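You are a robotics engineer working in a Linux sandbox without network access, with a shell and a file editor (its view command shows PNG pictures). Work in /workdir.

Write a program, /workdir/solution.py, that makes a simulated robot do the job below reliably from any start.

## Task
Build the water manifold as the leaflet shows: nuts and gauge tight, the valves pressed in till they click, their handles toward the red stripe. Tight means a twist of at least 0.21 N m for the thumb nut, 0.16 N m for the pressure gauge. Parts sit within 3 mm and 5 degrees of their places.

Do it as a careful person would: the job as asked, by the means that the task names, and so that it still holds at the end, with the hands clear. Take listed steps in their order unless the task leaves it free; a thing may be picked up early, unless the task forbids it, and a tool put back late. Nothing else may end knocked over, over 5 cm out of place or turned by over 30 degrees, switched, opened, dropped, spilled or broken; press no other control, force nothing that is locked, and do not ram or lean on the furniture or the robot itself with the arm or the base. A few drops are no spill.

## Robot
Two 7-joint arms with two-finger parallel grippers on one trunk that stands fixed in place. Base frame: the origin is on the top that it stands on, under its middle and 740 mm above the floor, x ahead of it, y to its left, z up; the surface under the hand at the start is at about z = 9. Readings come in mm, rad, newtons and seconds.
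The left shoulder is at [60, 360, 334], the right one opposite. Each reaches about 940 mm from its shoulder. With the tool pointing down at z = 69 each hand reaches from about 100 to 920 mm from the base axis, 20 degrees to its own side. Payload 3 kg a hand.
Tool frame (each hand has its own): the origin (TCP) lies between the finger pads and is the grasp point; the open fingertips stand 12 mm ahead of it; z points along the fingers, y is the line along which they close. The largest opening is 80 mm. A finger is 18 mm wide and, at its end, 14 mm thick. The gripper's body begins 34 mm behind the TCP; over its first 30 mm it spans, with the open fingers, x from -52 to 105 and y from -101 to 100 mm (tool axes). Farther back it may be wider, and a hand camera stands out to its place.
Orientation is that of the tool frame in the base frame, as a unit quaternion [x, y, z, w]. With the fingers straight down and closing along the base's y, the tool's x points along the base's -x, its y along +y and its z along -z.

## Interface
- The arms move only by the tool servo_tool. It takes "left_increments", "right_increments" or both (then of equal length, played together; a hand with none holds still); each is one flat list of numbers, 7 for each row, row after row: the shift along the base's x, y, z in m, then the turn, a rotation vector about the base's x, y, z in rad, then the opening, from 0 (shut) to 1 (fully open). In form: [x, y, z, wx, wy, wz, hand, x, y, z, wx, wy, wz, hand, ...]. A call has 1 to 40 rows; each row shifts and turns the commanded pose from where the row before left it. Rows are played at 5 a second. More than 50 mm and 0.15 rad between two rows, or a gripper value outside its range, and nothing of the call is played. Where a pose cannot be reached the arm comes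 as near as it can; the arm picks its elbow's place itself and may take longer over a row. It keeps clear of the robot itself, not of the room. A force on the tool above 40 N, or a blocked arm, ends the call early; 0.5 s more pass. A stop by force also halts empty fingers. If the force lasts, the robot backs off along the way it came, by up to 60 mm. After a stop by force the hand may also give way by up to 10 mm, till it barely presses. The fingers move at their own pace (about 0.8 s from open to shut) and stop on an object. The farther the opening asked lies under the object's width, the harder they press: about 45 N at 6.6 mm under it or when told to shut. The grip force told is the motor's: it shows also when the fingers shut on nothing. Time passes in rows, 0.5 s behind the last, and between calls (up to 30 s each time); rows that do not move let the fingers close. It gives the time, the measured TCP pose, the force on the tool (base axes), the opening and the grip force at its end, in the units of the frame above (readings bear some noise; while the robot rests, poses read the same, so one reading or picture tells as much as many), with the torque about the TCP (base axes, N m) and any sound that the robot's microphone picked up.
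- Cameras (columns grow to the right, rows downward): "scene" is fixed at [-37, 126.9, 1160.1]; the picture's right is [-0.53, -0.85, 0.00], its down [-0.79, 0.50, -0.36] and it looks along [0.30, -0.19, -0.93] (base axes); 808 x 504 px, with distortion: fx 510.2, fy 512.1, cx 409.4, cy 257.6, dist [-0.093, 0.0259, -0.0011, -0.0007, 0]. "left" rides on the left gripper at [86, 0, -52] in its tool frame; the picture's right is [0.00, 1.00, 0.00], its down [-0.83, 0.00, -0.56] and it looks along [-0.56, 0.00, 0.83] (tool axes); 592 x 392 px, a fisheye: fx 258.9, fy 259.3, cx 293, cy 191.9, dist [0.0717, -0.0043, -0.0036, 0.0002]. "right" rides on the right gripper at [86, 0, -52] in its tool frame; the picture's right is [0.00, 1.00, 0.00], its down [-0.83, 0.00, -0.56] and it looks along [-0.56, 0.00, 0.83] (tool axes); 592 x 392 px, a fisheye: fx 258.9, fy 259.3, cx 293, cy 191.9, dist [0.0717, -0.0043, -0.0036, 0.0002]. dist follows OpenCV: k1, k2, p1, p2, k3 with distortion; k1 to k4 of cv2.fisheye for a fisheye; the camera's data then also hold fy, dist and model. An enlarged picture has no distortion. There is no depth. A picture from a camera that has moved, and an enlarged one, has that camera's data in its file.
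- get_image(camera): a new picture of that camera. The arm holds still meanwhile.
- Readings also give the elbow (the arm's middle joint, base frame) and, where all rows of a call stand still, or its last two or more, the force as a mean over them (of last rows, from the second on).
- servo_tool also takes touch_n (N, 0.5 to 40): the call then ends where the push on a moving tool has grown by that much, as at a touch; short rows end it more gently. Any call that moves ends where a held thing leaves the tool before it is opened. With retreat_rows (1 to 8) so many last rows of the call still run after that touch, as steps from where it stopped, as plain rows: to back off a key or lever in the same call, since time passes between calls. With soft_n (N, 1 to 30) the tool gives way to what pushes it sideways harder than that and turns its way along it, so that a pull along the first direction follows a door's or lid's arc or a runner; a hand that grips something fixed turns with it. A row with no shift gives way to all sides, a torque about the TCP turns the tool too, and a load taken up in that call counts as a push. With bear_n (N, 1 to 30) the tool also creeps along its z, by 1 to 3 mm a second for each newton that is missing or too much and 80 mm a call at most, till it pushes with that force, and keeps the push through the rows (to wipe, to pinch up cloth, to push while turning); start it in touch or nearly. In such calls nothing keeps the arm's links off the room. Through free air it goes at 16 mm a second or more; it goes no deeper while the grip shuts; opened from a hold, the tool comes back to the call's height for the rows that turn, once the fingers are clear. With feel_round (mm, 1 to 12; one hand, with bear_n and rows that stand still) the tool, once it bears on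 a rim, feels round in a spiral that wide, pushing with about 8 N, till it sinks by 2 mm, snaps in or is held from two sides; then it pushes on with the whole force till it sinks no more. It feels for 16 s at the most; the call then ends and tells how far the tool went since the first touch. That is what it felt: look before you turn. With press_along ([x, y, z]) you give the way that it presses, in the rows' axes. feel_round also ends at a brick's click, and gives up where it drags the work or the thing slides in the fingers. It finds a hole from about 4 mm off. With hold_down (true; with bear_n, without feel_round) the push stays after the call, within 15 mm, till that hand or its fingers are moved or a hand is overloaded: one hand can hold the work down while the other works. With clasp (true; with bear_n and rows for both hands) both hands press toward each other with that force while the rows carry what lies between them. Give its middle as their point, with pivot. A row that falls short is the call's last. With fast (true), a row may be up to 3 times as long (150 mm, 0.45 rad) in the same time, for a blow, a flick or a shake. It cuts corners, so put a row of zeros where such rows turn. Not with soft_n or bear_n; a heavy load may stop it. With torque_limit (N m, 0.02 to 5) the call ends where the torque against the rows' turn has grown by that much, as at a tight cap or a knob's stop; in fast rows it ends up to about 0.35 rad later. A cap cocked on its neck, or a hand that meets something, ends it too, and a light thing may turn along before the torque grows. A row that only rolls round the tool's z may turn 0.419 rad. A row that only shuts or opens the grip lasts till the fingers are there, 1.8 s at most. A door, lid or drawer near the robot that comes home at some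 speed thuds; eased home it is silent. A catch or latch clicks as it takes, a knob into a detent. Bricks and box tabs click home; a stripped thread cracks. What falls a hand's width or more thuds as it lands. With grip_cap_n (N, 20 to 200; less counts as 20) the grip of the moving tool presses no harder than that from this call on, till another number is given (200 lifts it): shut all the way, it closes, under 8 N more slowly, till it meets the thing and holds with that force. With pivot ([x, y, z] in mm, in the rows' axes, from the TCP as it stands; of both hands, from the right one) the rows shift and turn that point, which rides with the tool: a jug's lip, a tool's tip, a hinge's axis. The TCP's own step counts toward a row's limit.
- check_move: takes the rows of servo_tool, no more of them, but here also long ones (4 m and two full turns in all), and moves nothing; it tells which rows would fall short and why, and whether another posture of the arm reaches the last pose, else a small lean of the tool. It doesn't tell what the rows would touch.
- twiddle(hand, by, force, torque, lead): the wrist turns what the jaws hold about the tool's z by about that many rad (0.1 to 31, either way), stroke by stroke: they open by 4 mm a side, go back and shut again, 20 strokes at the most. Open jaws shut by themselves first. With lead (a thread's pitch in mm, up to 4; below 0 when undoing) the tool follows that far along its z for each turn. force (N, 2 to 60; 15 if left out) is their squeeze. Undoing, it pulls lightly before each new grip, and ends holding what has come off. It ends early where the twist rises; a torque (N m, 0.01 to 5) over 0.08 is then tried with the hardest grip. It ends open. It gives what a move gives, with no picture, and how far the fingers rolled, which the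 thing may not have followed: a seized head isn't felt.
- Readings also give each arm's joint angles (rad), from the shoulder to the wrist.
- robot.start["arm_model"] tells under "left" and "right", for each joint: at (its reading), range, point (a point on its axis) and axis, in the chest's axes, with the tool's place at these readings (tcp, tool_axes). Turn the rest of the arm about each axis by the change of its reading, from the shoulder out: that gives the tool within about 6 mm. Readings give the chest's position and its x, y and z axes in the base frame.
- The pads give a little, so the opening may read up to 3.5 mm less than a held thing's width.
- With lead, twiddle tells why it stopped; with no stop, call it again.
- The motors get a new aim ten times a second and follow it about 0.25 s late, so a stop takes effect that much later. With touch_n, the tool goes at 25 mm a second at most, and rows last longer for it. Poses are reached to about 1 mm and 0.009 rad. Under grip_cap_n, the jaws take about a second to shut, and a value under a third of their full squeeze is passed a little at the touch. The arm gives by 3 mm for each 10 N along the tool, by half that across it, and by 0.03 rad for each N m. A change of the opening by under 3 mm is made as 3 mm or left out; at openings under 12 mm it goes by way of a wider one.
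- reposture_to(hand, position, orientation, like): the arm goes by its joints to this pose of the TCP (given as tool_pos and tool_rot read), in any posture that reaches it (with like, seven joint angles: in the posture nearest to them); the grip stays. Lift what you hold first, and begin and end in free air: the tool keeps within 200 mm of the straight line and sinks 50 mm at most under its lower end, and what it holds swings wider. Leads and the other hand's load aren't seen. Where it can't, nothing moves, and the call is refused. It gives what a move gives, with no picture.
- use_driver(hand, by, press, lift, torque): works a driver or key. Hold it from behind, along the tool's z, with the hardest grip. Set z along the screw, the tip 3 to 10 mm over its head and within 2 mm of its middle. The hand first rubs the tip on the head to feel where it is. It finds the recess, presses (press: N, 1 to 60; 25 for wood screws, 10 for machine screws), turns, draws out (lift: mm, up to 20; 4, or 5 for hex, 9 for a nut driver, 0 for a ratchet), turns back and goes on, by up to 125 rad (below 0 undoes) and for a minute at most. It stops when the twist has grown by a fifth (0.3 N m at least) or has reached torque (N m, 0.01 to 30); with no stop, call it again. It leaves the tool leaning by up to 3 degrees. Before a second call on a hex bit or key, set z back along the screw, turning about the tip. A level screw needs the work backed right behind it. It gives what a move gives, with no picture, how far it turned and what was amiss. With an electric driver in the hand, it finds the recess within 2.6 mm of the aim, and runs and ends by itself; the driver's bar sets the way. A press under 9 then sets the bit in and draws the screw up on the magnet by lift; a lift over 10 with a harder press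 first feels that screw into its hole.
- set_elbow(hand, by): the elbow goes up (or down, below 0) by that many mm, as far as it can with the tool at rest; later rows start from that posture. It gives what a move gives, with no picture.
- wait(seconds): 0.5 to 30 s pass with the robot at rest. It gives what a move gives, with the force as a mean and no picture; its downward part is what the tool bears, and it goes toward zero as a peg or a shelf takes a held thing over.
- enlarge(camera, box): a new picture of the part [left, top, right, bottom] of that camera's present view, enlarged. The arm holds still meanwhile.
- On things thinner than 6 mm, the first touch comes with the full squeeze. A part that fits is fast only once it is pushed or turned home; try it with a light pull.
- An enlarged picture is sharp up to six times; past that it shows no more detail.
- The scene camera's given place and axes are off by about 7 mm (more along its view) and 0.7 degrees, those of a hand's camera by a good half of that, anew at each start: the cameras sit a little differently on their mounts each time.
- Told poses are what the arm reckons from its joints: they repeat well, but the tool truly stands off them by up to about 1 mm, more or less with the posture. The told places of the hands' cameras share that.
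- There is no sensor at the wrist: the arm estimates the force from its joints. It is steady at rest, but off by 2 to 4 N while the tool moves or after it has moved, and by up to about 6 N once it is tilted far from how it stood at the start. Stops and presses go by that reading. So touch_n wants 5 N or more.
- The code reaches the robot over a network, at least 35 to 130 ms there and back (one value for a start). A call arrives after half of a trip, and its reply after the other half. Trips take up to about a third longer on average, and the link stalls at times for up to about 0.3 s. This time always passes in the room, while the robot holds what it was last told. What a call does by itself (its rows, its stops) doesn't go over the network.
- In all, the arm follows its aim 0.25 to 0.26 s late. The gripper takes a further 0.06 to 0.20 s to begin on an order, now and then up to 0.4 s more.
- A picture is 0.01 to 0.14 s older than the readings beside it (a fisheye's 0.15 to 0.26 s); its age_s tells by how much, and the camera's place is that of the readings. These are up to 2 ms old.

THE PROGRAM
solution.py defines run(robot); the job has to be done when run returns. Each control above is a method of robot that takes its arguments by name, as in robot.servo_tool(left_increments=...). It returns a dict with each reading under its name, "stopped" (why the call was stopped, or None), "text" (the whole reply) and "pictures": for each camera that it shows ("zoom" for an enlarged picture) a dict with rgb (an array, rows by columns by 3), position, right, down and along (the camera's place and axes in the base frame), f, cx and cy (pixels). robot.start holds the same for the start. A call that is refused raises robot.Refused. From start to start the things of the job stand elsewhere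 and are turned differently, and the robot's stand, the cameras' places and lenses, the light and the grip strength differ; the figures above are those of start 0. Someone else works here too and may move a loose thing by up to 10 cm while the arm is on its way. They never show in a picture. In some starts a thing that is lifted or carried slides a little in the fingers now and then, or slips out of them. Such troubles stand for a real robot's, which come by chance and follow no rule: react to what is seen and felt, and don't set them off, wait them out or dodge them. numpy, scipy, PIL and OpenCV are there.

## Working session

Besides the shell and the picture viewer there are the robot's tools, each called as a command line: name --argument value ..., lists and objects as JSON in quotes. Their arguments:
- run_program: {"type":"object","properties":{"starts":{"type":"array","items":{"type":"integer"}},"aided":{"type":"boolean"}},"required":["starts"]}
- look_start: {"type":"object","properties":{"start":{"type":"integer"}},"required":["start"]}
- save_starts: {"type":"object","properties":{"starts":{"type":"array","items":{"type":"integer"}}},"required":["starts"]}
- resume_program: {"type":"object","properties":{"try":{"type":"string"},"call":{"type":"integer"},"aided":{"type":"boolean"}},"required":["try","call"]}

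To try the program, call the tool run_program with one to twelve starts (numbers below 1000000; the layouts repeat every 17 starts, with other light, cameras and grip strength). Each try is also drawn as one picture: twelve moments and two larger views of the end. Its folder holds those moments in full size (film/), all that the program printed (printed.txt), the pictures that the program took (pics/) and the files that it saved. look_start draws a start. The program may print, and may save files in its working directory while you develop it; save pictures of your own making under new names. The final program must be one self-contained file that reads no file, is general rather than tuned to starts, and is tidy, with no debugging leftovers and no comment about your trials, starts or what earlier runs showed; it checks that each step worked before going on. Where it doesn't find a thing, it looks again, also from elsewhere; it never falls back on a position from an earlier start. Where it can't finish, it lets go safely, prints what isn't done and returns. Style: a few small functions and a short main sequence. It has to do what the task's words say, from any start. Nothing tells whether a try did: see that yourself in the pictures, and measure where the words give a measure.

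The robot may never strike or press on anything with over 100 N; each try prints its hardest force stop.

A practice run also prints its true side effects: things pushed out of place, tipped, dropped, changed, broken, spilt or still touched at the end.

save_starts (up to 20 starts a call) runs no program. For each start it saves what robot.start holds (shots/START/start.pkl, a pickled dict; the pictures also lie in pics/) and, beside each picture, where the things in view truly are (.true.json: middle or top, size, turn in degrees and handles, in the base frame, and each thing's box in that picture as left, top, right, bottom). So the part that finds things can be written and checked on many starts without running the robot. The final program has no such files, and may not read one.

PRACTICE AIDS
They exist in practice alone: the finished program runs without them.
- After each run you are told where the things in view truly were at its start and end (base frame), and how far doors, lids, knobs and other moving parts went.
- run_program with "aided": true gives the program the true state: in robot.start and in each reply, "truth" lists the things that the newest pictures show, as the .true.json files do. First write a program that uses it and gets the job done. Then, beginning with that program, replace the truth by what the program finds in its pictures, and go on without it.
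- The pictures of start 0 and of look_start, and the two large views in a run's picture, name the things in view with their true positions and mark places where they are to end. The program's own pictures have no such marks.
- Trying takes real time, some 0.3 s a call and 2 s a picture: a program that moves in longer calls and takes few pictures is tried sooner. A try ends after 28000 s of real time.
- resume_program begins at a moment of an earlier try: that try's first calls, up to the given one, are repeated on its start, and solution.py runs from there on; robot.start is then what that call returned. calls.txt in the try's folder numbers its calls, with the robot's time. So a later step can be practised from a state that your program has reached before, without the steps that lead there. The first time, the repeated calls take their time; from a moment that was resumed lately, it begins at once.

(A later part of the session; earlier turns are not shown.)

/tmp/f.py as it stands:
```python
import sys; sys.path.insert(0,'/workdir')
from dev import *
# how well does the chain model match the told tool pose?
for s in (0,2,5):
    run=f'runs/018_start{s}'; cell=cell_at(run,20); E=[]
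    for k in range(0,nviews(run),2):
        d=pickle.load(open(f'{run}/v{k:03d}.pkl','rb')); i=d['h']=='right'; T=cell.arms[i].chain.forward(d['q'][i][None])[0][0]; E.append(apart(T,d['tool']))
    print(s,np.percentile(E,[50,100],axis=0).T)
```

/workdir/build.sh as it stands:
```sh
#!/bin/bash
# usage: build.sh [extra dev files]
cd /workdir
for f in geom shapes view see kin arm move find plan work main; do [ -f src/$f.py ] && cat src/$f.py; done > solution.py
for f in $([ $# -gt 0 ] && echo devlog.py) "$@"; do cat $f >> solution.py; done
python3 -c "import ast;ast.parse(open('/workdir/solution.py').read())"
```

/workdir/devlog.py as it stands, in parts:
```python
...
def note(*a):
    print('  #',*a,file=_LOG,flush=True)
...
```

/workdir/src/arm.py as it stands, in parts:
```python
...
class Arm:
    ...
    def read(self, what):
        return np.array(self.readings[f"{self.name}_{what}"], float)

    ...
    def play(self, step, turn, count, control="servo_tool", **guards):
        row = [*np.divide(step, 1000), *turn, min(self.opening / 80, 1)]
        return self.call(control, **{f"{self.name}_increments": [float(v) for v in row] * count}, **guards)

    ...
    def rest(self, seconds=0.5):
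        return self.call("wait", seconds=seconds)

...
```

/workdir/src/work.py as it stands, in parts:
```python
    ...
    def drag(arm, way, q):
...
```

```bash
cd /workdir && python3 - <<'E'
import glob,re,numpy as np
np.set_printoptions(precision=2,suppress=True,linewidth=200)
for kind in('gauge','nut'):
    A=[]
    for f in sorted(glob.glob('runs/030_*/log.txt')):
        for l in open(f):
            if 'BREAK '+kind in l: A.append([float(x.split(':')[1]) for x in l.split()[3:]])
    A=np.array(A); print(kind,A.mean(0),'\n',A[:,2:].mean(1),'\n sd',A[:,2:].std(1))
E
grep -h "twiddl" runs/030_start9[67]/log.txt | sed 's/  */ /g' | cut -c1-420 | head -12
```

```text
gauge [-0.22 -0.28 -0.26 -0.27 -0.27 -0.25 -0.25 -0.23 -0.21 -0.21] 
 [-0.18 -0.29 -0.28 -0.18 -0.24 -0.25 -0.32 -0.27 -0.27 -0.17 -0.25] 
 sd [0.04 0.03 0.09 0.05 0.05 0.04 0.03 0.03 0.05 0.04 0.02]
nut [-0.05 -0.09 -0.07 -0.11 -0.11 -0.09 -0.04 -0.09 -0.06 -0.11] 
 [ 0.05  0.01  0.04  0.08 -0.11 -0.15 -0.14 -0.04 -0.2  -0.33  0.1  -0.32  0.02 -0.13 -0.11 -0.25  0.01 -0.23 -0.28  0.01  0.08  0.06] 
 sd [0.07 0.17 0.08 0.07 0.11 0.12 0.07 0.15 0.24 0.08 0.08 0.06 0.16 0.06 0.06 0.08 0.11 0.07 0.12 0.08 0.11 0.09]
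350 800s/1506 L twiddl {'by': 28.0, 'lead': 1.35, 'torque': 0.33} [340.4 445.4 82.5] F [0.9 0.1 1. ] gap 47.8 fingers rolled: 16.406 | strokes: 6
351 863s/1581 L twiddl {'by': 15.874911469757954, 'lead': 1.35, 'torque': 0.33} [340.2 445.2 79.8] F [0.4 2. 0.5] gap 47.8 fingers rolled: 15.708 | strokes: 6
352 898s/1630 L twiddl {'by': 8.0, 'lead': 1.35, 'torque': 0.33} [340.5 445.2 79.2] F [1.4 1.1 0.6] gap 47.8 fingers rolled: 3.648 | strokes: 4 | stopped: the twist at the wrist rose to the torque asked for
394 1034s/1820 R twiddl {'by': 28.0, 'lead': 1.35, 'torque': 0.33} [339.5 175.4 82.1] F [ 0. 0.9 -1.3] gap 47.8 fingers rolled: 16.581 | strokes: 6
395 1086s/1890 R twiddl {'by': 12.425789131726916, 'lead': 1.35, 'torque': 0.33} [339.5 175.2 79.6] F [ 0.1 0.4 -1.9] gap 47.8 fingers rolled: 12.427 | strokes: 5
396 1127s/1954 R twiddl {'by': 8.0, 'lead': 1.35, 'torque': 0.33} [339.2 175.1 77.4] F [ 1.2 0.8 -0.5] gap 47.8 fingers rolled: 7.994 | strokes: 4
397 1141s/1978 R twiddl {'by': 8.0, 'lead': 1.35, 'torque': 0.33} [339.3 175.4 77.2] F [ 0.5 0.4 -0.6] gap 48.1 fingers rolled: 0.506 | strokes: 2 | stopped: the twist at the wrist rose to the torque asked for
442 1301s/2213 R twiddl {'by': 21.980109325542713, 'lead': 1.35, 'torque': 0.27} [385.2 227.1 93.7] F [ 0.6 0.6 -0.9] gap 75.3 fingers rolled: 15.743 | strokes: 7 | stopped: the twist at the wrist rose to the torque asked for
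265 580s/1068 L twiddl {'by': 28.0, 'lead': 1.35, 'torque': 0.33} [339.8 445. 81.9] F [-0.5 2.3 -1.2] gap 48.3 fingers rolled: 15.882 | strokes: 6
266 643s/1138 L twiddl {'by': 15.362920541040403, 'lead': 1.35, 'torque': 0.33} [340. 445.2 79.2] F [-1.5 1.6 -1.1] gap 48.3 fingers rolled: 15.359 | strokes: 6
267 680s/1185 L twiddl {'by': 8.0, 'lead': 1.35, 'torque': 0.33} [340.2 445.1 77.8] F [-0.7 2.4 0.2] gap 48.6 fingers rolled: 4.433 | strokes: 4 | stopped: the twist at the wrist rose to the torque asked for
309 814s/1350 R twiddl {'by': 28.0, 'lead': 1.35, 'torque': 0.33} [340.4 174.4 84.4] F [-1.4 0.1 0.9] gap 48.3 fingers rolled: 16.581 | strokes: 6
```

```bash
cd /workdir; sed -n 264,269p runs/030_start97/calls.txt; cat > solution.py <<'E'
import numpy as np
from scipy.spatial.transform import Rotation as R
def run(robot):
    def nut():
        tr=robot.get_image(camera='left')['truth']
        t=min((t for t in tr if t['name']=='thumb nut'),key=lambda t:abs(t['centre'][1]-445)); return t['yaw'],t['centre'][2]
    def row(a,n=1,g=0,**k): return robot.servo_tool(left_increments=[0,0,0,0,0,a/n,g]*n,**k)
    def tq(n=3): return np.round([robot.wait(seconds=0.5)['left_torque'][2] for _ in range(n)],2)
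    print('open',tq(),nut(),robot.start['left_joint angles'][6])
    r=row(0,3); print('shut',tq(6),r['left_gripper_force'],r['left_contact_force'],nut())
    a=0
    for i in range(22):
        r=row(-0.05); a+=0.05; t=tq(); print('%.2f'%a,t,'%.2f'%t.mean(),r['left_contact_force'],nut() if i%3==2 else '',[l for l in r['text'].split('\n') if 'heard' in l])
    for i in range(8):
        r=row(0.02); a-=0.02; t=tq(); print('%.2f'%a,t,'%.2f'%t.mean(),nut() if i%3==1 else '')
    row(0,3,0.6); print('open',tq(),nut())
E
```

```text
264 517.4 s servo_tool
265 580.2 s twiddle
266 643.4 s twiddle
267 679.9 s twiddle
268 681.1 s servo_tool
269 683.1 s servo_tool
```

resume_program --try "030_start97" --call 267 --aided true

```text
start 97: the program ran to its end; ended at 824 s after 147 calls; force stops 0; side effects: none; picture: runs/032_start97/film.png
truly, at the start (base frame, mm): hot water manifold middle [491.0, 660.0, 23.0], turned 6.0 degrees; cold water manifold middle [269.0, 542.0, 23.0], turned 16.0 degrees; clamp strap middle [284.0, 852.0, 9.0], turned 111.0 degrees; clamp strap middle [497.0, 772.0, 9.0], turned -68.0 degrees; hot outlet valve middle [554.0, 186.0, 12.0], turned 171.0 degrees; hot outlet valve middle [598.0, -114.0, 12.0], turned 156.0 degrees; hot outlet valve middle [573.0, -12.0, 12.0], turned -143.0 degrees; cold outlet valve middle [102.0, 79.0, 12.0], turned -168.0 degrees; cold outlet valve middle [345.0, 95.0, 34.0], turned 43.0 degrees; cold outlet valve middle [204.0, -184.0, 12.0], turned 165.0 degrees; thumb nut middle [473.0, 11.0, 30.0], turned -56.0 degrees; thumb nut middle [463.0, -95.0, 30.0], turned -99.0 degrees; pressure gauge middle [260.0, 37.0, 21.0], turned 57.0 degrees; manifold leaflet middle [694.0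, 287.0, 133.0], turned -89.0 degrees
truly, at the end (base frame, mm): hot water manifold middle [295.0, 323.0, 49.0], turned -90.0 degrees; cold water manifold middle [385.0, 323.0, 49.0], turned -90.0 degrees; clamp strap middle [340.0, 444.0, 55.0], turned 91.0 degrees; clamp strap middle [341.0, 176.0, 56.0], turned -90.0 degrees; hot outlet valve middle [554.0, 186.0, 12.0], turned 171.0 degrees; hot outlet valve middle [598.0, -114.0, 12.0], turned 156.0 degrees; hot outlet valve middle [573.0, -12.0, 12.0], turned -143.0 degrees; cold outlet valve middle [102.0, 79.0, 12.0], turned -168.0 degrees; cold outlet valve middle [345.0, 95.0, 34.0], turned 43.0 degrees; cold outlet valve middle [204.0, -184.0, 12.0], turned 165.0 degrees; thumb nut middle [340.0, 445.0, 73.0], turned 167.0 degrees; thumb nut middle [463.0, -95.0, 30.0], turned -99.0 degrees; pressure gauge middle [260.0, 37.0, 21.0], turned 57.0 degrees; manifold leaflet middle [694.0, 287.0, 133.0], turned -89.0 degrees
open [-0.15 -0.15 -0.15] (-177.0, 73.0) -1.038
shut [ 0.17 -0.44 -0.29  0.14 -0.14 -0.25] 31.7 [-1.1, 0.5, -0.8] (-177.0, 73.0)
0.05 [ 0.24  0.14 -0.23] 0.05 [-0.7, -1.3, -0.7]  []
0.10 [-0.2   0.19  0.31] 0.10 [1.3, -0.3, 1.0]  []
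0.15 [-0.14 -0.27 -0.42] -0.28 [0.4, 2.6, 0.0] (174.0, 73.0) []
0.20 [ 0.24  0.22 -0.43] 0.01 [1.0, 4.7, -2.1]  []
0.25 [ 0.04 -0.05  0.15] 0.05 [0.1, 2.6, -3.0]  []
0.30 [ 0.23  0.04 -0.13] 0.05 [1.3, 2.2, 2.2] (168.0, 73.0) []
0.35 [-0.25 -0.23  0.11] -0.12 [-0.6, 1.7, -1.6]  []
0.40 [-0.25 -0.1  -0.15] -0.17 [-0.8, -0.1, 1.5]  []
0.45 [-0.21 -0.35 -0.32] -0.29 [-1.9, 0.3, 1.1] (167.0, 73.0) []
0.50 [ 0.08 -0.3  -0.28] -0.17 [-1.2, -0.4, 1.8]  []
0.55 [-0.17 -0.52 -0.28] -0.32 [-2.2, -0.8, 0.6]  []
0.60 [-0.34 -0.09 -0.1 ] -0.18 [0.6, 2.9, -1.2] (167.0, 73.0) []
0.65 [-0.15 -0.62 -0.65] -0.47 [0.0, -2.1, -0.8]  []
0.70 [-0.27 -0.69 -0.23] -0.40 [-2.2, 3.5, -0.5]  []
0.75 [-0.34  0.09 -0.17] -0.14 [-0.7, 0.0, -0.2] (168.0, 73.0) []
0.80 [-0.1   0.1   0.12] 0.04 [-2.4, -1.0, 0.4]  []
0.85 [ 0.07 -0.03 -0.15] -0.04 [-2.0, 3.4, 1.2]  []
0.90 [-0.03 -0.06 -0.12] -0.07 [-1.4, 2.3, -1.0] (166.0, 73.0) []
0.95 [ 0.    0.05 -0.19] -0.05 [-2.3, 1.8, -0.1]  []
1.00 [-0.01 -0.01  0.02] 0.00 [0.3, 2.6, -3.2]  []
1.05 [-0.16 -0.16 -0.26] -0.19 [0.2, 1.5, 0.5] (166.0, 73.0) []
1.10 [-0.15 -0.16 -0.09] -0.13 [0.0, 0.8, 0.7]  []
1.08 [-0.18 -0.23 -0.06] -0.16 
1.06 [-0.27 -0.07  0.05] -0.10 (166.0, 73.0)
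1.04 [-0.14 -0.14 -0.17] -0.15 
1.02 [-0.37 -0.09 -0.33] -0.26 
1.00 [-0.2  -0.04 -0.18] -0.14 (167.0, 73.0)
0.98 [-0.17 -0.19 -0.32] -0.23 
0.96 [-0.13 -0.25 -0.2 ] -0.19 
0.94 [-0.17 -0.13 -0.18] -0.16 (167.0, 73.0)
open [-0.27 -0.28 -0.27] (167.0, 73.0)
```

```bash
cd /workdir && cat k0.txt; cat > solution.py <<'E'
import numpy as np
def run(robot):
    def nut():
        tr=robot.get_image(camera='left')['truth']
        t=min((t for t in tr if t['name']=='thumb nut'),key=lambda t:abs(t['centre'][1]-445)); return t['yaw']
    def row(a,n=1,g=0,z=0,**k): return robot.servo_tool(left_increments=[0,0,z/n/1000,0,0,a/n,g/80]*n,**k)
    def tq(n=3): return np.round([robot.wait(seconds=0.5)['left_torque'][2] for _ in range(n)],2)
    print([t for t in robot.get_image(camera='left')['truth'] if t['name']=='thumb nut'][:1])
    for z in (0,3,3):
      row(0,3,40,z)
      for g,cap in ((30.5,200),(29.5,200),(28,200),(0,20),(0,200)):
        r=row(0,3,g,grip_cap_n=cap); print(r['left_tool_pos'][2],g,cap,tq(6),r['left_gripper_force'],r['left_finger_gap'],'still rows',row(0,10,g)['left_torque'][2],'wait3',robot.wait(seconds=3)['left_torque'][2]); row(0,3,40)
    row(0,3,40,-6); print('open',tq(),nut())
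    row(0,3,0,grip_cap_n=20)
    for i in range(12):
        r=row(0.1,2); t=tq(4); print('%.1f'%(i*.1+.1),r['left_torque'][2],t,'%.2f'%t.mean(),nut())
    row(0,3,40); print('open',tq(),nut())
E
```

```text
1 0 101s swings 128 noway 0 ref 0 short 0 []
0 0 162s swings 182 noway 35 ref 0 short 0 ['5:nut h2 ', '7:blue valve h2 ', '12:red valve h2 ']
2 0 85s swings 151 noway 0 ref 0 short 0 ['10:red valve h2 ']
3 0 115s swings 160 noway 5 ref 0 short 1 ['7:blue valve h2 ', '8:blue valve h2 ']
4 0 141s swings 142 noway 19 ref 0 short 0 []
5 0 91s swings 173 noway 0 ref 0 short 1 ['8:blue valve h2 ', "12:red valve h1 ['n its place']"]
6 0 82s swings 151 noway 0 ref 0 short 0 ['12:red valve h2 ']
7 0 95s swings 157 noway 0 ref 0 short 0 ['12:red valve h2 ']
8 0 165s swings 193 noway 2 ref 0 short 0 ['5:nut h2 ', '6:gauge h1 ', '10:red valve h2 ', '12:red valve h2 ']
9 0 148s swings 153 noway 1 ref 0 short 0 ['2:strap h2 ', '9:blue valve h2 ']
10 0 137s swings 162 noway 0 ref 0 short 0 ['10:red valve h2 ']
11 0 118s swings 140 noway 0 ref 0 short 0 []
12 0 112s swings 140 noway 1 ref 0 short 0 ['6:gauge h1 ', "10:red valve h1 ['n its place']"]
13 0 243s swings 193 noway 5 ref 0 short 0 ["8:blue valve h1 ['n its place']", '10:red valve h2 ', "12:red valve h2 [' tight spot']"]
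14 0 156s swings 164 noway 0 ref 0 short 0 ['5:nut h2 ', '6:gauge h1 ']
15 0 114s swings 135 noway 0 ref 0 short 1 []
16 0 157s swings 192 noway 0 ref 0 short 0 ['6:gauge h1 ', '8:blue valve h2 ', '10:red valve h2 ', "11:red valve h1 ['n its place']", "12:red valve h1 ['n its place']"]
```

resume_program --try "030_start97" --call 267 --aided true

```text
start 97: the program ran to its end; ended at 1001 s after 237 calls; force stops 0; side effects: none; picture: runs/033_start97/film.png
truly, at the start (base frame, mm): hot water manifold middle [491.0, 660.0, 23.0], turned 6.0 degrees; cold water manifold middle [269.0, 542.0, 23.0], turned 16.0 degrees; clamp strap middle [284.0, 852.0, 9.0], turned 111.0 degrees; clamp strap middle [497.0, 772.0, 9.0], turned -68.0 degrees; hot outlet valve middle [554.0, 186.0, 12.0], turned 171.0 degrees; hot outlet valve middle [598.0, -114.0, 12.0], turned 156.0 degrees; hot outlet valve middle [573.0, -12.0, 12.0], turned -143.0 degrees; cold outlet valve middle [102.0, 79.0, 12.0], turned -168.0 degrees; cold outlet valve middle [345.0, 95.0, 34.0], turned 43.0 degrees; cold outlet valve middle [204.0, -184.0, 12.0], turned 165.0 degrees; thumb nut middle [473.0, 11.0, 30.0], turned -56.0 degrees; thumb nut middle [463.0, -95.0, 30.0], turned -99.0 degrees; pressure gauge middle [260.0, 37.0, 21.0], turned 57.0 degrees; manifold leaflet middle [694.0, 287.0, 133.0], turned -89.0 degrees
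truly, at the end (base frame, mm): hot water manifold middle [295.0, 323.0, 49.0], turned -90.0 degrees; cold water manifold middle [385.0, 323.0, 49.0], turned -90.0 degrees; clamp strap middle [340.0, 444.0, 56.0], turned 90.0 degrees; clamp strap middle [341.0, 176.0, 56.0], turned -90.0 degrees; hot outlet valve middle [554.0, 186.0, 12.0], turned 171.0 degrees; hot outlet valve middle [598.0, -114.0, 12.0], turned 156.0 degrees; hot outlet valve middle [573.0, -12.0, 12.0], turned -143.0 degrees; cold outlet valve middle [102.0, 79.0, 12.0], turned -168.0 degrees; cold outlet valve middle [345.0, 95.0, 34.0], turned 43.0 degrees; cold outlet valve middle [204.0, -184.0, 12.0], turned 165.0 degrees; thumb nut middle [340.0, 445.0, 74.0], turned -110.0 degrees; thumb nut middle [463.0, -95.0, 30.0], turned -99.0 degrees; pressure gauge middle [260.0, 37.0, 21.0], turned 57.0 degrees; manifold leaflet middle [694.0, 287.0, 133.0], turned -89.0 degrees
[{'name': 'thumb nut', 'centre': [340.0, 445.0, 73.0], 'size': [32.0, 32.0, 19.0], 'yaw': -177.0, 'tilt': 0, 'foot_top_z': [64.0, 83.0]}]
78.4 30.5 200 [ 0.19 -0.4   0.07 -0.02 -0.49 -0.26] 31.5 30.6 still rows -0.17 wait3 0.08
78.2 29.5 200 [-0.4  -0.15 -0.34 -0.19 -0.19 -0.43] 18.9 30.6 still rows -0.46 wait3 -0.14
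78.0 28 200 [-0.44 -0.44 -0.13 -0.47 -0.02 -0.11] 19.0 30.6 still rows -0.42 wait3 0.07
78.8 0 20 [-0.09 -0.28 -0.24 -0.44 -0.1  -0.46] 18.9 30.6 still rows -0.39 wait3 -0.36
78.7 0 200 [-0.11  0.16  0.17  0.16  0.14  0.14] 31.6 30.6 still rows -0.49 wait3 0.16
81.6 30.5 200 [-0.36 -0.36 -0.36 -0.35 -0.36 -0.36] 1.1 30.9 still rows -0.35 wait3 -0.34
81.5 29.5 200 [-0.16 -0.52 -0.45 -0.61 -0.59 -0.55] 19.1 30.6 still rows -0.61 wait3 -0.58
81.3 28 200 [-0.4  -0.43 -0.27 -0.29 -0.05 -0.54] 19.0 30.6 still rows -0.39 wait3 -0.57
81.2 0 20 [-0.03 -0.09 -0.53 -0.34 -0.04 -0.42] 19.2 30.6 still rows -0.5 wait3 -0.44
81.1 0 200 [ 0.1   0.    0.09 -0.02 -0.43 -0.35] 32.5 30.6 still rows -0.4 wait3 -0.49
84.4 30.5 200 [-0.25 -0.26 -0.27 -0.25 -0.25 -0.27] 1.7 30.9 still rows -0.27 wait3 -0.26
84.3 29.5 200 [-0.39  0.06 -0.49 -0.26 -0.09 -0.31] 18.7 30.6 still rows -0.5 wait3 -0.02
84.1 28 200 [-0.22 -0.48  0.06 -0.16 -0.42 -0.17] 19.1 30.6 still rows -0.26 wait3 -0.5
84.0 0 20 [ 0.08 -0.01 -0.27 -0.5  -0.18 -0.44] 18.7 30.6 still rows 0.08 wait3 -0.45
84.8 0 200 [-0.08 -0.43 -0.45 -0.48  0.06  0.15] 31.5 30.3 still rows 0.06 wait3 0.19
open [-0.15 -0.14 -0.15] -178.0
0.1 -0.16 [-0.06 -0.15 -0.57 -0.08] -0.21 -173.0
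0.2 -0.28 [-0.33  0.12 -0.29  0.02] -0.12 -167.0
0.3 -0.37 [ 0.06 -0.29  0.11 -0.09] -0.05 -161.0
0.4 -0.15 [-0.39 -0.5  -0.38 -0.18] -0.36 -155.0
0.5 -0.09 [-0.3  -0.41 -0.44 -0.26] -0.35 -150.0
0.6 -0.04 [-0.37 -0.28 -0.19 -0.03] -0.22 -144.0
0.7 -0.19 [-0.27 -0.15 -0.29 -0.04] -0.19 -138.0
0.8 -0.25 [-0.18 -0.1  -0.26 -0.26] -0.20 -133.0
0.9 -0.23 [-0.15 -0.11 -0.18 -0.26] -0.17 -127.0
1.0 -0.11 [-0.23 -0.25 -0.17 -0.21] -0.21 -121.0
1.1 -0.24 [-0.19 -0.11 -0.2  -0.18] -0.17 -115.0
1.2 -0.12 [-0.26 -0.18 -0.25 -0.18] -0.22 -110.0
open [-0.18 -0.18 -0.18] -110.0
```

```bash
cd /workdir
cat > torq.py <<'E'

def _wrap(f):
    def g(arm,seated):
        ok=f(arm,seated); o=arm.opening; arm.opening=0
        arm.play((0,0,0),(0,0,0),3,grip_cap_n=20); t=[]
        for i in range(20): arm.rest(); t.append(arm.read('torque')[2])
        note('HOLDS','%.2f'%(np.ptp(t)/2),np.sort(t)[::3])
        arm.opening=o; arm.play((0,0,0),(0,0,0),3,grip_cap_n=200)
        return ok
    return g
for _s in STEPS:
    if _s.name=='nut': _s.fasten=_wrap(_s.fasten)
E
cp -r src bak/src_k; ./build.sh torq.py; pgrep -f ksim
```

```text
(no output)
```

run_program --starts '[94,96,98,99,101,103,105,107,110,111,113,114]' --aided true

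```text
start 94: the program ran to its end; ended at 2053 s after 871 calls; force stops 0; side effects: none; picture: runs/034_start94/film.png
truly, at the start (base frame, mm): hot water manifold middle [245.0, 680.0, 23.0], turned -6.0 degrees; cold water manifold middle [366.0, 575.0, 23.0], turned -3.0 degrees; clamp strap middle [513.0, 759.0, 9.0], turned -23.0 degrees; clamp strap middle [488.0, 343.0, 9.0], turned -168.0 degrees; hot outlet valve middle [583.0, -71.0, 12.0], turned -4.0 degrees; hot outlet valve middle [517.0, 173.0, 12.0], turned 166.0 degrees; hot outlet valve middle [163.0, -107.0, 12.0], turned 98.0 degrees; cold outlet valve middle [114.0, 39.0, 12.0], turned -84.0 degrees; cold outlet valve middle [527.0, -198.0, 12.0], turned -63.0 degrees; cold outlet valve middle [185.0, -9.0, 12.0], turned 71.0 degrees; thumb nut middle [469.0, 9.0, 30.0], turned -91.0 degrees; thumb nut middle [382.0, -93.0, 30.0], turned -110.0 degrees; pressure gauge middle [229.0, 92.0, 21.0], turned 45.0 degrees; manifold leaflet middle [689.0, 304.0, 133.0], turned -88.0 degrees
truly, at the end (base frame, mm): hot water manifold middle [295.0, 323.0, 49.0], turned -90.0 degrees; cold water manifold middle [385.0, 323.0, 49.0], turned -90.0 degrees; clamp strap middle [341.0, 175.0, 55.0], turned -89.0 degrees; clamp strap middle [339.0, 444.0, 55.0], turned 90.0 degrees; hot outlet valve middle [289.0, 290.0, 91.0], turned -90.0 degrees; hot outlet valve middle [289.0, 402.0, 91.0], turned -90.0 degrees; hot outlet valve middle [289.0, 346.0, 91.0], turned -90.0 degrees; cold outlet valve middle [379.0, 291.0, 91.0], turned -90.0 degrees; cold outlet valve middle [379.0, 403.0, 91.0], turned -90.0 degrees; cold outlet valve middle [379.0, 347.0, 91.0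], turned -90.0 degrees; thumb nut middle [340.0, 175.0, 73.0], turned -113.0 degrees; thumb nut middle [340.0, 445.0, 73.0], turned 130.0 degrees; pressure gauge middle [385.0, 227.0, 85.0], turned 78.0 degrees; manifold leaflet middle [689.0, 304.0, 133.0], turned -88.0 degrees
Trouble: no way was found
Trouble: no way was found
Trouble: no way was found
Trouble: the nut did not sit in its place
Trouble: the gauge did not sit in its place
The manifold is built.

start 96: the program ran to its end; ended at 892 s after 353 calls; force stops 0; side effects: none; picture: runs/034_start96/film.png
truly, at the start (base frame, mm): hot water manifold middle [203.0, 579.0, 23.0], turned 12.0 degrees; cold water manifold middle [530.0, 563.0, 23.0], turned -90.0 degrees; clamp strap middle [175.0, 693.0, 9.0], turned -100.0 degrees; clamp strap middle [388.0, 867.0, 9.0], turned 2.0 degrees; hot outlet valve middle [286.0, -196.0, 12.0], turned 13.0 degrees; hot outlet valve middle [413.0, 91.0, 28.0], turned -90.0 degrees; hot outlet valve middle [169.0, 70.0, 12.0], turned 73.0 degrees; cold outlet valve middle [402.0, -210.0, 12.0], turned -24.0 degrees; cold outlet valve middle [489.0, -165.0, 12.0], turned 155.0 degrees; cold outlet valve middle [277.0, 97.0, 12.0], turned 7.0 degrees; thumb nut middle [466.0, 11.0, 30.0], turned -72.0 degrees; thumb nut middle [486.0, -64.0, 30.0], turned -72.0 degrees; pressure gauge middle [572.0, -105.0, 21.0], turned -157.0 degrees; manifold leaflet middle [672.0, 323.0, 133.0], turned -91.0 degrees
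truly, at the end (base frame, mm): hot water manifold middle [507.0, 610.0, 23.0], turned 0.0 degrees; cold water manifold middle [385.0, 323.0, 49.0], turned -90.0 degrees; clamp strap middle [175.0, 693.0, 9.0], turned -100.0 degrees; clamp strap middle [388.0, 867.0, 9.0], turned 2.0 degrees; hot outlet valve middle [286.0, -196.0, 12.0], turned 13.0 degrees; hot outlet valve middle [413.0, 91.0, 28.0], turned -90.0 degrees; hot outlet valve middle [169.0, 70.0, 12.0], turned 73.0 degrees; cold outlet valve middle [402.0, -210.0, 12.0], turned -24.0 degrees; cold outlet valve middle [489.0, -165.0, 12.0], turned 155.0 degrees; cold outlet valve middle [277.0, 97.0, 12.0], turned 7.0 degrees; thumb nut middle [466.0, 11.0, 30.0], turned -72.0 degrees; thumb nut middle [486.0, -64.0, 30.0], turned -72.0 degrees; pressure gauge middle [572.0, -105.0, 21.0], turned -157.0 degrees; manifold leaflet middle [684.0, 312.0, 133.0], turned -94.0 degrees
Trouble: the red bar has slipped out
Trouble: the red bar has slid in the fingers
Trouble: no way was found
Trouble: the red bar does not go in
Trouble: the red bar does not go in
Trouble: the red bar does not go in
Trouble: reposture_to was refused: it found no way there; nothing moved
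Trouble: reposture_to was refused: it found no way there; nothing moved
Trouble: reposture_to was refused: it found no way there; nothing moved
Trouble: reposture_to was refused: it found no way there; nothing moved
Trouble: no way was found
Trouble: no way was found
Trouble: the red bar does not go in
Trouble: the red bar does not go in
Trouble: the red bar does not go in
Not done: red bar, strap, strap, nut, nut, gauge, blue valve, blue valve, blue valve, red valve, red valve, red valve

start 98: the program ran to its end; ended at 2132 s after 845 calls; force stops 0; side effects: none; picture: runs/034_start98/film.png
truly, at the start (base frame, mm): hot water manifold middle [312.0, 451.0, 23.0], turned 2.0 degrees; cold water manifold middle [423.0, 373.0, 23.0], turned -3.0 degrees; clamp strap middle [309.0, 565.0, 9.0], turned 175.0 degrees; clamp strap middle [555.0, 570.0, 9.0], turned 159.0 degrees; hot outlet valve middle [486.0, -16.0, 12.0], turned -90.0 degrees; hot outlet valve middle [153.0, 176.0, 12.0], turned -128.0 degrees; hot outlet valve middle [122.0, -14.0, 12.0], turned -11.0 degrees; cold outlet valve middle [103.0, -136.0, 12.0], turned -48.0 degrees; cold outlet valve middle [174.0, -241.0, 12.0], turned -95.0 degrees; cold outlet valve middle [251.0, -102.0, 32.0], turned -5.0 degrees; thumb nut middle [424.0, -244.0, 30.0], turned -100.0 degrees; thumb nut middle [328.0, -243.0, 30.0], turned -70.0 degrees; pressure gauge middle [416.0, 104.0, 21.0], turned -152.0 degrees; manifold leaflet middle [635.0, 57.0, 133.0], turned -90.0 degrees
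truly, at the end (base frame, mm): hot water manifold middle [245.0, 123.0, 49.0], turned -90.0 degrees; cold water manifold middle [336.0, 123.0, 49.0], turned -90.0 degrees; clamp strap middle [290.0, 245.0, 55.0], turned 90.0 degrees; clamp strap middle [291.0, -25.0, 55.0], turned -90.0 degrees; hot outlet valve middle [239.0, 202.0, 91.0], turned -90.0 degrees; hot outlet valve middle [239.0, 90.0, 91.0], turned -90.0 degrees; hot outlet valve middle [239.0, 146.0, 91.0], turned -90.0 degrees; cold outlet valve middle [330.0, 146.0, 91.0], turned -91.0 degrees; cold outlet valve middle [330.0, 202.0, 91.0], turned -90.0 degrees; cold outlet valve middle [330.0, 90.0, 91.0], turned -90.0 degrees; thumb nut middle [290.0, 245.0, 73.0], turned -82.0 degrees; thumb nut middle [290.0, -25.0, 73.0], turned -103.0 degrees; pressure gauge middle [336.0, 27.0, 85.0], turned 165.0 degrees; manifold leaflet middle [635.0, 57.0, 133.0], turned -90.0 degrees
Trouble: the blue valve did not sit in its place
Trouble: the red valve lay in a tight spot
Trouble: the red valve has slipped out
The manifold is built.

start 99: the program ran to its end; ended at 2130 s after 804 calls; force stops 0; side effects: none; picture: runs/034_start99/film.png
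truly, at the start (base frame, mm): hot water manifold middle [518.0, 50.0, 23.0], turned -84.0 degrees; cold water manifold middle [231.0, 171.0, 23.0], turned 3.0 degrees; clamp strap middle [515.0, 280.0, 9.0], turned 89.0 degrees; clamp strap middle [327.0, 380.0, 9.0], turned -139.0 degrees; hot outlet valve middle [418.0, -585.0, 12.0], turned -35.0 degrees; hot outlet valve middle [220.0, -521.0, 12.0], turned 41.0 degrees; hot outlet valve middle [546.0, -201.0, 12.0], turned 95.0 degrees; cold outlet valve middle [656.0, -515.0, 12.0], turned 39.0 degrees; cold outlet valve middle [597.0, -350.0, 12.0], turned -98.0 degrees; cold outlet valve middle [468.0, -216.0, 12.0], turned 108.0 degrees; thumb nut middle [403.0, -369.0, 30.0], turned -73.0 degrees; thumb nut middle [470.0, -418.0, 30.0], turned -75.0 degrees; pressure gauge middle [256.0, -362.0, 21.0], turned -81.0 degrees; manifold leaflet middle [701.0, -68.0, 133.0], turned -86.0 degrees
truly, at the end (base frame, mm): hot water manifold middle [295.0, -78.0, 49.0], turned -90.0 degrees; cold water manifold middle [385.0, -78.0, 49.0], turned -90.0 degrees; clamp strap middle [341.0, -226.0, 55.0], turned -90.0 degrees; clamp strap middle [339.0, 45.0, 55.0], turned -90.0 degrees; hot outlet valve middle [418.0, -585.0, 12.0], turned -35.0 degrees; hot outlet valve middle [220.0, -521.0, 12.0], turned 41.0 degrees; hot outlet valve middle [546.0, -201.0, 12.0], turned 95.0 degrees; cold outlet valve middle [380.0, -55.0, 90.0], turned -90.0 degrees; cold outlet valve middle [780.0, -301.0, 12.0], turned 11.0 degrees; cold outlet valve middle [380.0, 1.0, 90.0], turned -89.0 degrees; thumb nut middle [340.0, -225.0, 73.0], turned -114.0 degrees; thumb nut middle [340.0, 45.0, 73.0], turned -47.0 degrees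; pressure gauge middle [385.0, -174.0, 85.0], turned 19.0 degrees
Trouble: the nut did not sit in its place
Trouble: the nut did not sit in its place
Trouble: the gauge has slipped out
Trouble: the blue valve has slipped out
Trouble: no way was found
Trouble: no way was found
Trouble: no way was found
Trouble: no way was found
Trouble: no way was found
Trouble: no way was found
Trouble: no way was found
Trouble: no way was found
Trouble: no way was found
Trouble: no way was found
Trouble: no way was found
Trouble: no way was found
Trouble: no way was found
Trouble: no way was found
Not done: blue valve, red valve, red valve, red valve

start 101: the program ran to its end; ended at 2256 s after 962 calls; force stops 0; side effects: none; picture: runs/034_start101/film.png
truly, at the start (base frame, mm): hot water manifold middle [446.0, 551.0, 23.0], turned 5.0 degrees; cold water manifold middle [323.0, 462.0, 23.0], turned -177.0 degrees; clamp strap middle [351.0, 761.0, 9.0], turned -3.0 degrees; clamp strap middle [633.0, 669.0, 9.0], turned -134.0 degrees; hot outlet valve middle [148.0, -167.0, 12.0], turned 18.0 degrees; hot outlet valve middle [163.0, 72.0, 12.0], turned -54.0 degrees; hot outlet valve middle [159.0, -41.0, 12.0], turned -87.0 degrees; cold outlet valve middle [253.0, -279.0, 12.0], turned -133.0 degrees; cold outlet valve middle [485.0, 32.0, 12.0], turned 23.0 degrees; cold outlet valve middle [359.0, -319.0, 12.0], turned 167.0 degrees; thumb nut middle [407.0, -70.0, 30.0], turned -78.0 degrees; thumb nut middle [398.0, -169.0, 30.0], turned -96.0 degrees; pressure gauge middle [528.0, 165.0, 21.0], turned 67.0 degrees; manifold leaflet middle [662.0, 190.0, 133.0], turned -96.0 degrees
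truly, at the end (base frame, mm): hot water manifold middle [295.0, 223.0, 49.0], turned -90.0 degrees; cold water manifold middle [386.0, 224.0, 49.0], turned -90.0 degrees; clamp strap middle [341.0, 344.0, 55.0], turned -90.0 degrees; clamp strap middle [341.0, 76.0, 55.0], turned 91.0 degrees; hot outlet valve middle [289.0, 190.0, 91.0], turned -90.0 degrees; hot outlet valve middle [289.0, 303.0, 91.0], turned -90.0 degrees; hot outlet valve middle [289.0, 246.0, 91.0], turned -90.0 degrees; cold outlet valve middle [380.0, 247.0, 91.0], turned -90.0 degrees; cold outlet valve middle [380.0, 303.0, 91.0], turned -90.0 degrees; cold outlet valve middle [380.0, 191.0, 91.0], turned -90.0 degrees; thumb nut middle [340.0, 75.0, 73.0], turned -17.0 degrees; thumb nut middle [340.0, 345.0, 73.0], turned -91.0 degrees; pressure gauge middle [386.0, 128.0, 85.0], turned -108.0 degrees; manifold leaflet middle [662.0, 190.0, 133.0], turned -96.0 degrees
Trouble: the nut did not sit in its place
Trouble: the gauge did not sit in its place
Trouble: the gauge did not sit in its place
Trouble: the gauge did not sit in its place
Trouble: the gauge did not sit in its place
Trouble: the blue valve has slipped out
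Trouble: the red valve did not sit in its place
The manifold is built.

start 103: the program ran to its end; ended at 2001 s after 809 calls; force stops 0; side effects: none; picture: runs/034_start103/film.png
truly, at the start (base frame, mm): hot water manifold middle [360.0, 647.0, 23.0], turned 0.0 degrees; cold water manifold middle [318.0, 548.0, 23.0], turned 14.0 degrees; clamp strap middle [190.0, 751.0, 9.0], turned 112.0 degrees; clamp strap middle [545.0, 765.0, 9.0], turned 158.0 degrees; hot outlet valve middle [516.0, 364.0, 12.0], turned 178.0 degrees; hot outlet valve middle [621.0, -57.0, 12.0], turned 73.0 degrees; hot outlet valve middle [426.0, -238.0, 12.0], turned 82.0 degrees; cold outlet valve middle [103.0, -45.0, 12.0], turned -164.0 degrees; cold outlet valve middle [354.0, 100.0, 34.0], turned -97.0 degrees; cold outlet valve middle [501.0, 199.0, 12.0], turned 133.0 degrees; thumb nut middle [374.0, 2.0, 30.0], turned -113.0 degrees; thumb nut middle [421.0, -68.0, 30.0], turned -121.0 degrees; pressure gauge middle [555.0, -107.0, 21.0], turned 1.0 degrees; manifold leaflet middle [703.0, 399.0, 133.0], turned -90.0 degrees
truly, at the end (base frame, mm): hot water manifold middle [295.0, 323.0, 49.0], turned -90.0 degrees; cold water manifold middle [385.0, 324.0, 49.0], turned -90.0 degrees; clamp strap middle [339.0, 445.0, 55.0], turned 90.0 degrees; clamp strap middle [339.0, 175.0, 55.0], turned 90.0 degrees; hot outlet valve middle [289.0, 402.0, 91.0], turned -90.0 degrees; hot outlet valve middle [289.0, 347.0, 91.0], turned -90.0 degrees; hot outlet valve middle [289.0, 290.0, 91.0], turned -90.0 degrees; cold outlet valve middle [380.0, 291.0, 91.0], turned -90.0 degrees; cold outlet valve middle [380.0, 347.0, 91.0],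 turned -90.0 degrees; cold outlet valve middle [380.0, 403.0, 91.0], turned -90.0 degrees; thumb nut middle [340.0, 175.0, 73.0], turned -139.0 degrees; thumb nut middle [340.0, 445.0, 73.0], turned 128.0 degrees; pressure gauge middle [385.0, 228.0, 85.0], turned 110.0 degrees
Trouble: no way was found
Trouble: no way was found
Trouble: no way was found
Trouble: the gauge did not sit in its place
Trouble: the gauge did not sit in its place
Trouble: the blue valve has slipped out
The manifold is built.

start 105: the program ran to its end; ended at 1935 s after 791 calls; force stops 0; side effects: none; picture: runs/034_start105/film.png
truly, at the start (base frame, mm): hot water manifold middle [417.0, 398.0, 23.0], turned -165.0 degrees; cold water manifold middle [323.0, 279.0, 23.0], turned 177.0 degrees; clamp strap middle [255.0, 550.0, 9.0], turned 170.0 degrees; clamp strap middle [477.0, 553.0, 9.0], turned 118.0 degrees; hot outlet valve middle [491.0, -141.0, 12.0], turned 100.0 degrees; hot outlet valve middle [505.0, -382.0, 12.0], turned -90.0 degrees; hot outlet valve middle [578.0, -222.0, 12.0], turned 135.0 degrees; cold outlet valve middle [219.0, -421.0, 12.0], turned 30.0 degrees; cold outlet valve middle [357.0, -145.0, 34.0], turned -127.0 degrees; thumb nut middle [412.0, -245.0, 30.0], turned -91.0 degrees; thumb nut middle [425.0, -297.0, 30.0], turned -80.0 degrees; pressure gauge middle [474.0, 3.0, 21.0], turned -158.0 degrees; manifold leaflet middle [656.0, 58.0, 133.0], turned -90.0 degrees
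truly, at the end (base frame, mm): hot water manifold middle [245.0, 73.0, 49.0], turned -90.0 degrees; cold water manifold middle [335.0, 73.0, 49.0], turned -90.0 degrees; clamp strap middle [289.0, 195.0, 55.0], turned 90.0 degrees; clamp strap middle [291.0, -75.0, 55.0], turned -90.0 degrees; hot outlet valve middle [239.0, 40.0, 91.0], turned -90.0 degrees; hot outlet valve middle [240.0, 96.0, 91.0], turned -90.0 degrees; hot outlet valve middle [240.0, 151.0, 91.0], turned -90.0 degrees; cold outlet valve middle [329.0, 152.0, 91.0], turned -90.0 degrees; cold outlet valve middle [329.0, 96.0, 90.0], turned -90.0 degrees; cold outlet valve middle [329.0, 40.0, 91.0], turned -90.0 degrees; thumb nut middle [290.0, -75.0, 73.0], turned -119.0 degrees; thumb nut middle [290.0, 195.0, 73.0], turned -84.0 degrees; pressure gauge middle [335.0, -23.0, 85.0], turned 64.0 degrees
Trouble: the gauge seems to have been moved
The manifold is built.

start 107: the program ran to its end; ended at 2154 s after 911 calls; force stops 1, the hardest at 47 N; side effects: none; picture: runs/034_start107/film.png
truly, at the start (base frame, mm): hot water manifold middle [539.0, 334.0, 23.0], turned -13.0 degrees; cold water manifold middle [287.0, 56.0, 23.0], turned 0.0 degrees; clamp strap middle [300.0, 197.0, 9.0], turned -50.0 degrees; clamp strap middle [518.0, -35.0, 9.0], turned -128.0 degrees; hot outlet valve middle [519.0, -680.0, 12.0], turned -9.0 degrees; hot outlet valve middle [487.0, -312.0, 12.0], turned 41.0 degrees; hot outlet valve middle [551.0, -393.0, 12.0], turned -105.0 degrees; cold outlet valve middle [305.0, -717.0, 12.0], turned 156.0 degrees; cold outlet valve middle [202.0, -428.0, 12.0], turned 42.0 degrees; cold outlet valve middle [208.0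, -247.0, 12.0], turned -107.0 degrees; thumb nut middle [462.0, -456.0, 30.0], turned -74.0 degrees; thumb nut middle [468.0, -550.0, 30.0], turned -63.0 degrees; pressure gauge middle [521.0, -166.0, 21.0], turned 131.0 degrees; manifold leaflet middle [698.0, -263.0, 133.0], turned -92.0 degrees
truly, at the end (base frame, mm): hot water manifold middle [295.0, -177.0, 49.0], turned -90.0 degrees; cold water manifold middle [385.0, -178.0, 49.0], turned -90.0 degrees; clamp strap middle [340.0, -55.0, 55.0], turned -90.0 degrees; clamp strap middle [340.0, -325.0, 55.0], turned 89.0 degrees; hot outlet valve middle [289.0, -98.0, 91.0], turned -91.0 degrees; hot outlet valve middle [289.0, -211.0, 91.0], turned -91.0 degrees; hot outlet valve middle [289.0, -155.0, 91.0], turned -90.0 degrees; cold outlet valve middle [380.0, -99.0, 91.0], turned -90.0 degrees; cold outlet valve middle [380.0, -155.0, 91.0], turned -92.0 degrees; cold outlet valve middle [379.0, -210.0, 91.0], turned -90.0 degrees; thumb nut middle [340.0, -325.0, 73.0], turned 118.0 degrees; thumb nut middle [340.0, -55.0, 73.0], turned -13.0 degrees; pressure gauge middle [385.0, -274.0, 85.0], turned 102.0 degrees; manifold leaflet middle [698.0, -263.0, 133.0], turned -92.0 degrees
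Trouble: the gauge did not sit in its place
Trouble: the gauge did not sit in its place
Trouble: the gauge did not sit in its place
Trouble: no way was found
Trouble: no way was found
Trouble: no way was found
Trouble: the blue valve lay in a tight spot
The manifold is built.

start 110: the program ran to its end; ended at 1953 s after 853 calls; force stops 0; side effects: none; picture: runs/034_start110/film.png
truly, at the start (base frame, mm): hot water manifold middle [553.0, 267.0, 23.0], turned -8.0 degrees; cold water manifold middle [383.0, 165.0, 23.0], turned 3.0 degrees; clamp strap middle [211.0, 329.0, 9.0], turned -56.0 degrees; clamp strap middle [466.0, 397.0, 9.0], turned 100.0 degrees; hot outlet valve middle [503.0, -253.0, 12.0], turned -13.0 degrees; hot outlet valve middle [162.0, -431.0, 12.0], turned -96.0 degrees; hot outlet valve middle [234.0, -316.0, 12.0], turned 52.0 degrees; cold outlet valve middle [235.0, -608.0, 12.0], turned 156.0 degrees; cold outlet valve middle [618.0, -502.0, 12.0], turned 67.0 degrees; cold outlet valve middle [119.0, -174.0, 12.0], turned -87.0 degrees; thumb nut middle [404.0, -422.0, 30.0], turned -100.0 degrees; thumb nut middle [469.0, -403.0, 30.0], turned -109.0 degrees; pressure gauge middle [157.0, -132.0, 21.0], turned -34.0 degrees; manifold leaflet middle [661.0, -108.0, 133.0], turned -79.0 degrees
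truly, at the end (base frame, mm): hot water manifold middle [294.0, -78.0, 49.0], turned -90.0 degrees; cold water manifold middle [385.0, -78.0, 49.0], turned -90.0 degrees; clamp strap middle [340.0, 45.0, 55.0], turned -91.0 degrees; clamp strap middle [340.0, -225.0, 55.0], turned -90.0 degrees; hot outlet valve middle [289.0, 2.0, 91.0], turned -89.0 degrees; hot outlet valve middle [289.0, -54.0, 91.0], turned -90.0 degrees; hot outlet valve middle [289.0, -110.0, 91.0], turned -90.0 degrees; cold outlet valve middle [380.0, 1.0, 91.0], turned -90.0 degrees; cold outlet valve middle [380.0, -54.0, 91.0], turned -90.0 degrees; cold outlet valve middle [380.0, -111.0, 90.0], turned -90.0 degrees; thumb nut middle [340.0, -225.0, 73.0], turned -169.0 degrees; thumb nut middle [340.0, 45.0, 73.0], turned -97.0 degrees; pressure gauge middle [385.0, -174.0, 85.0], turned 60.0 degrees; manifold leaflet middle [661.0, -108.0, 133.0], turned -79.0 degrees
The manifold is built.

start 111: the program ran to its end; ended at 2248 s after 920 calls; force stops 0; side effects: none; picture: runs/034_start111/film.png
truly, at the start (base frame, mm): hot water manifold middle [245.0, 680.0, 23.0], turned -6.0 degrees; cold water manifold middle [366.0, 575.0, 23.0], turned -3.0 degrees; clamp strap middle [513.0, 759.0, 9.0], turned -23.0 degrees; clamp strap middle [488.0, 344.0, 9.0], turned -168.0 degrees; hot outlet valve middle [583.0, -71.0, 12.0], turned -4.0 degrees; hot outlet valve middle [517.0, 173.0, 12.0], turned 166.0 degrees; cold outlet valve middle [527.0, -198.0, 12.0], turned -63.0 degrees; cold outlet valve middle [185.0, -9.0, 12.0], turned 71.0 degrees; thumb nut middle [469.0, 9.0, 30.0], turned -91.0 degrees; thumb nut middle [382.0, -93.0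, 30.0], turned -110.0 degrees; pressure gauge middle [229.0, 92.0, 21.0], turned 45.0 degrees; manifold leaflet middle [689.0, 304.0, 133.0], turned -88.0 degrees
truly, at the end (base frame, mm): hot water manifold middle [295.0, 323.0, 49.0], turned -90.0 degrees; cold water manifold middle [385.0, 323.0, 49.0], turned -90.0 degrees; clamp strap middle [340.0, 174.0, 55.0], turned -90.0 degrees; clamp strap middle [340.0, 444.0, 55.0], turned -90.0 degrees; hot outlet valve middle [290.0, 402.0, 91.0], turned -90.0 degrees; hot outlet valve middle [290.0, 346.0, 91.0], turned -90.0 degrees; hot outlet valve middle [290.0, 290.0, 91.0], turned -90.0 degrees; cold outlet valve middle [380.0, 290.0, 90.0], turned -90.0 degrees; cold outlet valve middle [380.0, 346.0, 91.0], turned -90.0 degrees; cold outlet valve middle [380.0, 402.0, 91.0], turned -91.0 degrees; thumb nut middle [340.0, 445.0, 73.0], turned 149.0 degrees; thumb nut middle [340.0, 175.0, 73.0], turned -109.0 degrees; pressure gauge middle [386.0, 227.0, 85.0], turned 24.0 degrees; manifold leaflet middle [689.0, 304.0, 133.0], turned -88.0 degrees
Trouble: the red bar has slid in the fingers
Trouble: no way was found
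Trouble: no way was found
Trouble: the red bar has slid in the fingers
Trouble: the gauge did not sit in its place
Trouble: the gauge did not sit in its place
Trouble: the gauge did not sit in its place
The manifold is built.

start 113: the program ran to its end; ended at 1820 s after 743 calls; force stops 0; side effects: none; picture: runs/034_start113/film.png
truly, at the start (base frame, mm): hot water manifold middle [203.0, 579.0, 23.0], turned 12.0 degrees; cold water manifold middle [530.0, 563.0, 23.0], turned -90.0 degrees; clamp strap middle [175.0, 693.0, 9.0], turned -100.0 degrees; clamp strap middle [388.0, 867.0, 9.0], turned 2.0 degrees; hot outlet valve middle [286.0, -195.0, 12.0], turned 13.0 degrees; hot outlet valve middle [412.0, 91.0, 28.0], turned -90.0 degrees; hot outlet valve middle [169.0, 71.0, 12.0], turned 73.0 degrees; cold outlet valve middle [402.0, -210.0, 12.0], turned -24.0 degrees; cold outlet valve middle [489.0, -165.0, 12.0], turned 155.0 degrees; cold outlet valve middle [277.0, 97.0, 12.0], turned 7.0 degrees; thumb nut middle [466.0, 11.0, 30.0], turned -72.0 degrees; thumb nut middle [486.0, -64.0, 30.0], turned -72.0 degrees; pressure gauge middle [572.0, -105.0, 21.0], turned -157.0 degrees; manifold leaflet middle [671.0, 323.0, 133.0], turned -91.0 degrees
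truly, at the end (base frame, mm): hot water manifold middle [295.0, 323.0, 49.0], turned -90.0 degrees; cold water manifold middle [385.0, 323.0, 49.0], turned -90.0 degrees; clamp strap middle [339.0, 444.0, 55.0], turned -90.0 degrees; clamp strap middle [340.0, 175.0, 55.0], turned -90.0 degrees; hot outlet valve middle [289.0, 402.0, 91.0], turned -89.0 degrees; hot outlet valve middle [289.0, 291.0, 91.0], turned -89.0 degrees; hot outlet valve middle [289.0, 346.0, 91.0], turned -90.0 degrees; cold outlet valve middle [380.0, 402.0, 91.0], turned -90.0 degrees; cold outlet valve middle [380.0, 346.0, 91.0], turned -90.0 degrees; cold outlet valve middle [380.0, 290.0, 91.0], turned -90.0 degrees; thumb nut middle [340.0, 445.0, 73.0], turned 168.0 degrees; thumb nut middle [340.0, 175.0, 73.0], turned -61.0 degrees; pressure gauge middle [386.0, 227.0, 85.0], turned -128.0 degrees; manifold leaflet middle [671.0, 323.0, 133.0], turned -91.0 degrees
Trouble: the gauge did not sit in its place
The manifold is built.

start 114: the program ran to its end; ended at 2236 s after 942 calls; force stops 0; side effects: none; picture: runs/034_start114/film.png
truly, at the start (base frame, mm): hot water manifold middle [491.0, 660.0, 23.0], turned 6.0 degrees; cold water manifold middle [269.0, 542.0, 23.0], turned 16.0 degrees; clamp strap middle [284.0, 852.0, 9.0], turned 111.0 degrees; clamp strap middle [497.0, 772.0, 9.0], turned -68.0 degrees; hot outlet valve middle [554.0, 186.0, 12.0], turned 171.0 degrees; hot outlet valve middle [598.0, -114.0, 12.0], turned 156.0 degrees; hot outlet valve middle [573.0, -12.0, 12.0], turned -143.0 degrees; cold outlet valve middle [102.0, 79.0, 12.0], turned -168.0 degrees; cold outlet valve middle [345.0, 95.0, 34.0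], turned 43.0 degrees; cold outlet valve middle [204.0, -184.0, 12.0], turned 165.0 degrees; thumb nut middle [473.0, 10.0, 30.0], turned -56.0 degrees; thumb nut middle [463.0, -95.0, 30.0], turned -99.0 degrees; pressure gauge middle [260.0, 37.0, 21.0], turned 57.0 degrees; manifold leaflet middle [694.0, 287.0, 133.0], turned -89.0 degrees
truly, at the end (base frame, mm): hot water manifold middle [295.0, 323.0, 49.0], turned -90.0 degrees; cold water manifold middle [386.0, 324.0, 49.0], turned -90.0 degrees; clamp strap middle [340.0, 445.0, 55.0], turned 90.0 degrees; clamp strap middle [341.0, 175.0, 55.0], turned -90.0 degrees; hot outlet valve middle [290.0, 402.0, 91.0], turned -87.0 degrees; hot outlet valve middle [290.0, 346.0, 91.0], turned -90.0 degrees; hot outlet valve middle [289.0, 290.0, 91.0], turned -90.0 degrees; cold outlet valve middle [380.0, 403.0, 91.0], turned -90.0 degrees; cold outlet valve middle [380.0, 291.0, 91.0], turned -90.0 degrees; cold outlet valve middle [380.0, 347.0, 91.0], turned -90.0 degrees; thumb nut middle [340.0, 445.0, 73.0], turned 176.0 degrees; thumb nut middle [340.0, 175.0, 73.0], turned -116.0 degrees; pressure gauge middle [386.0, 228.0, 85.0], turned -68.0 degrees
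Trouble: no way was found
Trouble: no way was found
Trouble: no way was found
Trouble: the nut did not sit in its place
Trouble: the nut did not sit in its place
Trouble: the gauge did not sit in its place
Trouble: the blue valve seems to have been moved
Trouble: the blue valve did not sit in its place
Trouble: the red valve did not sit in its place
Trouble: the red valve did not sit in its place
The manifold is built.
```

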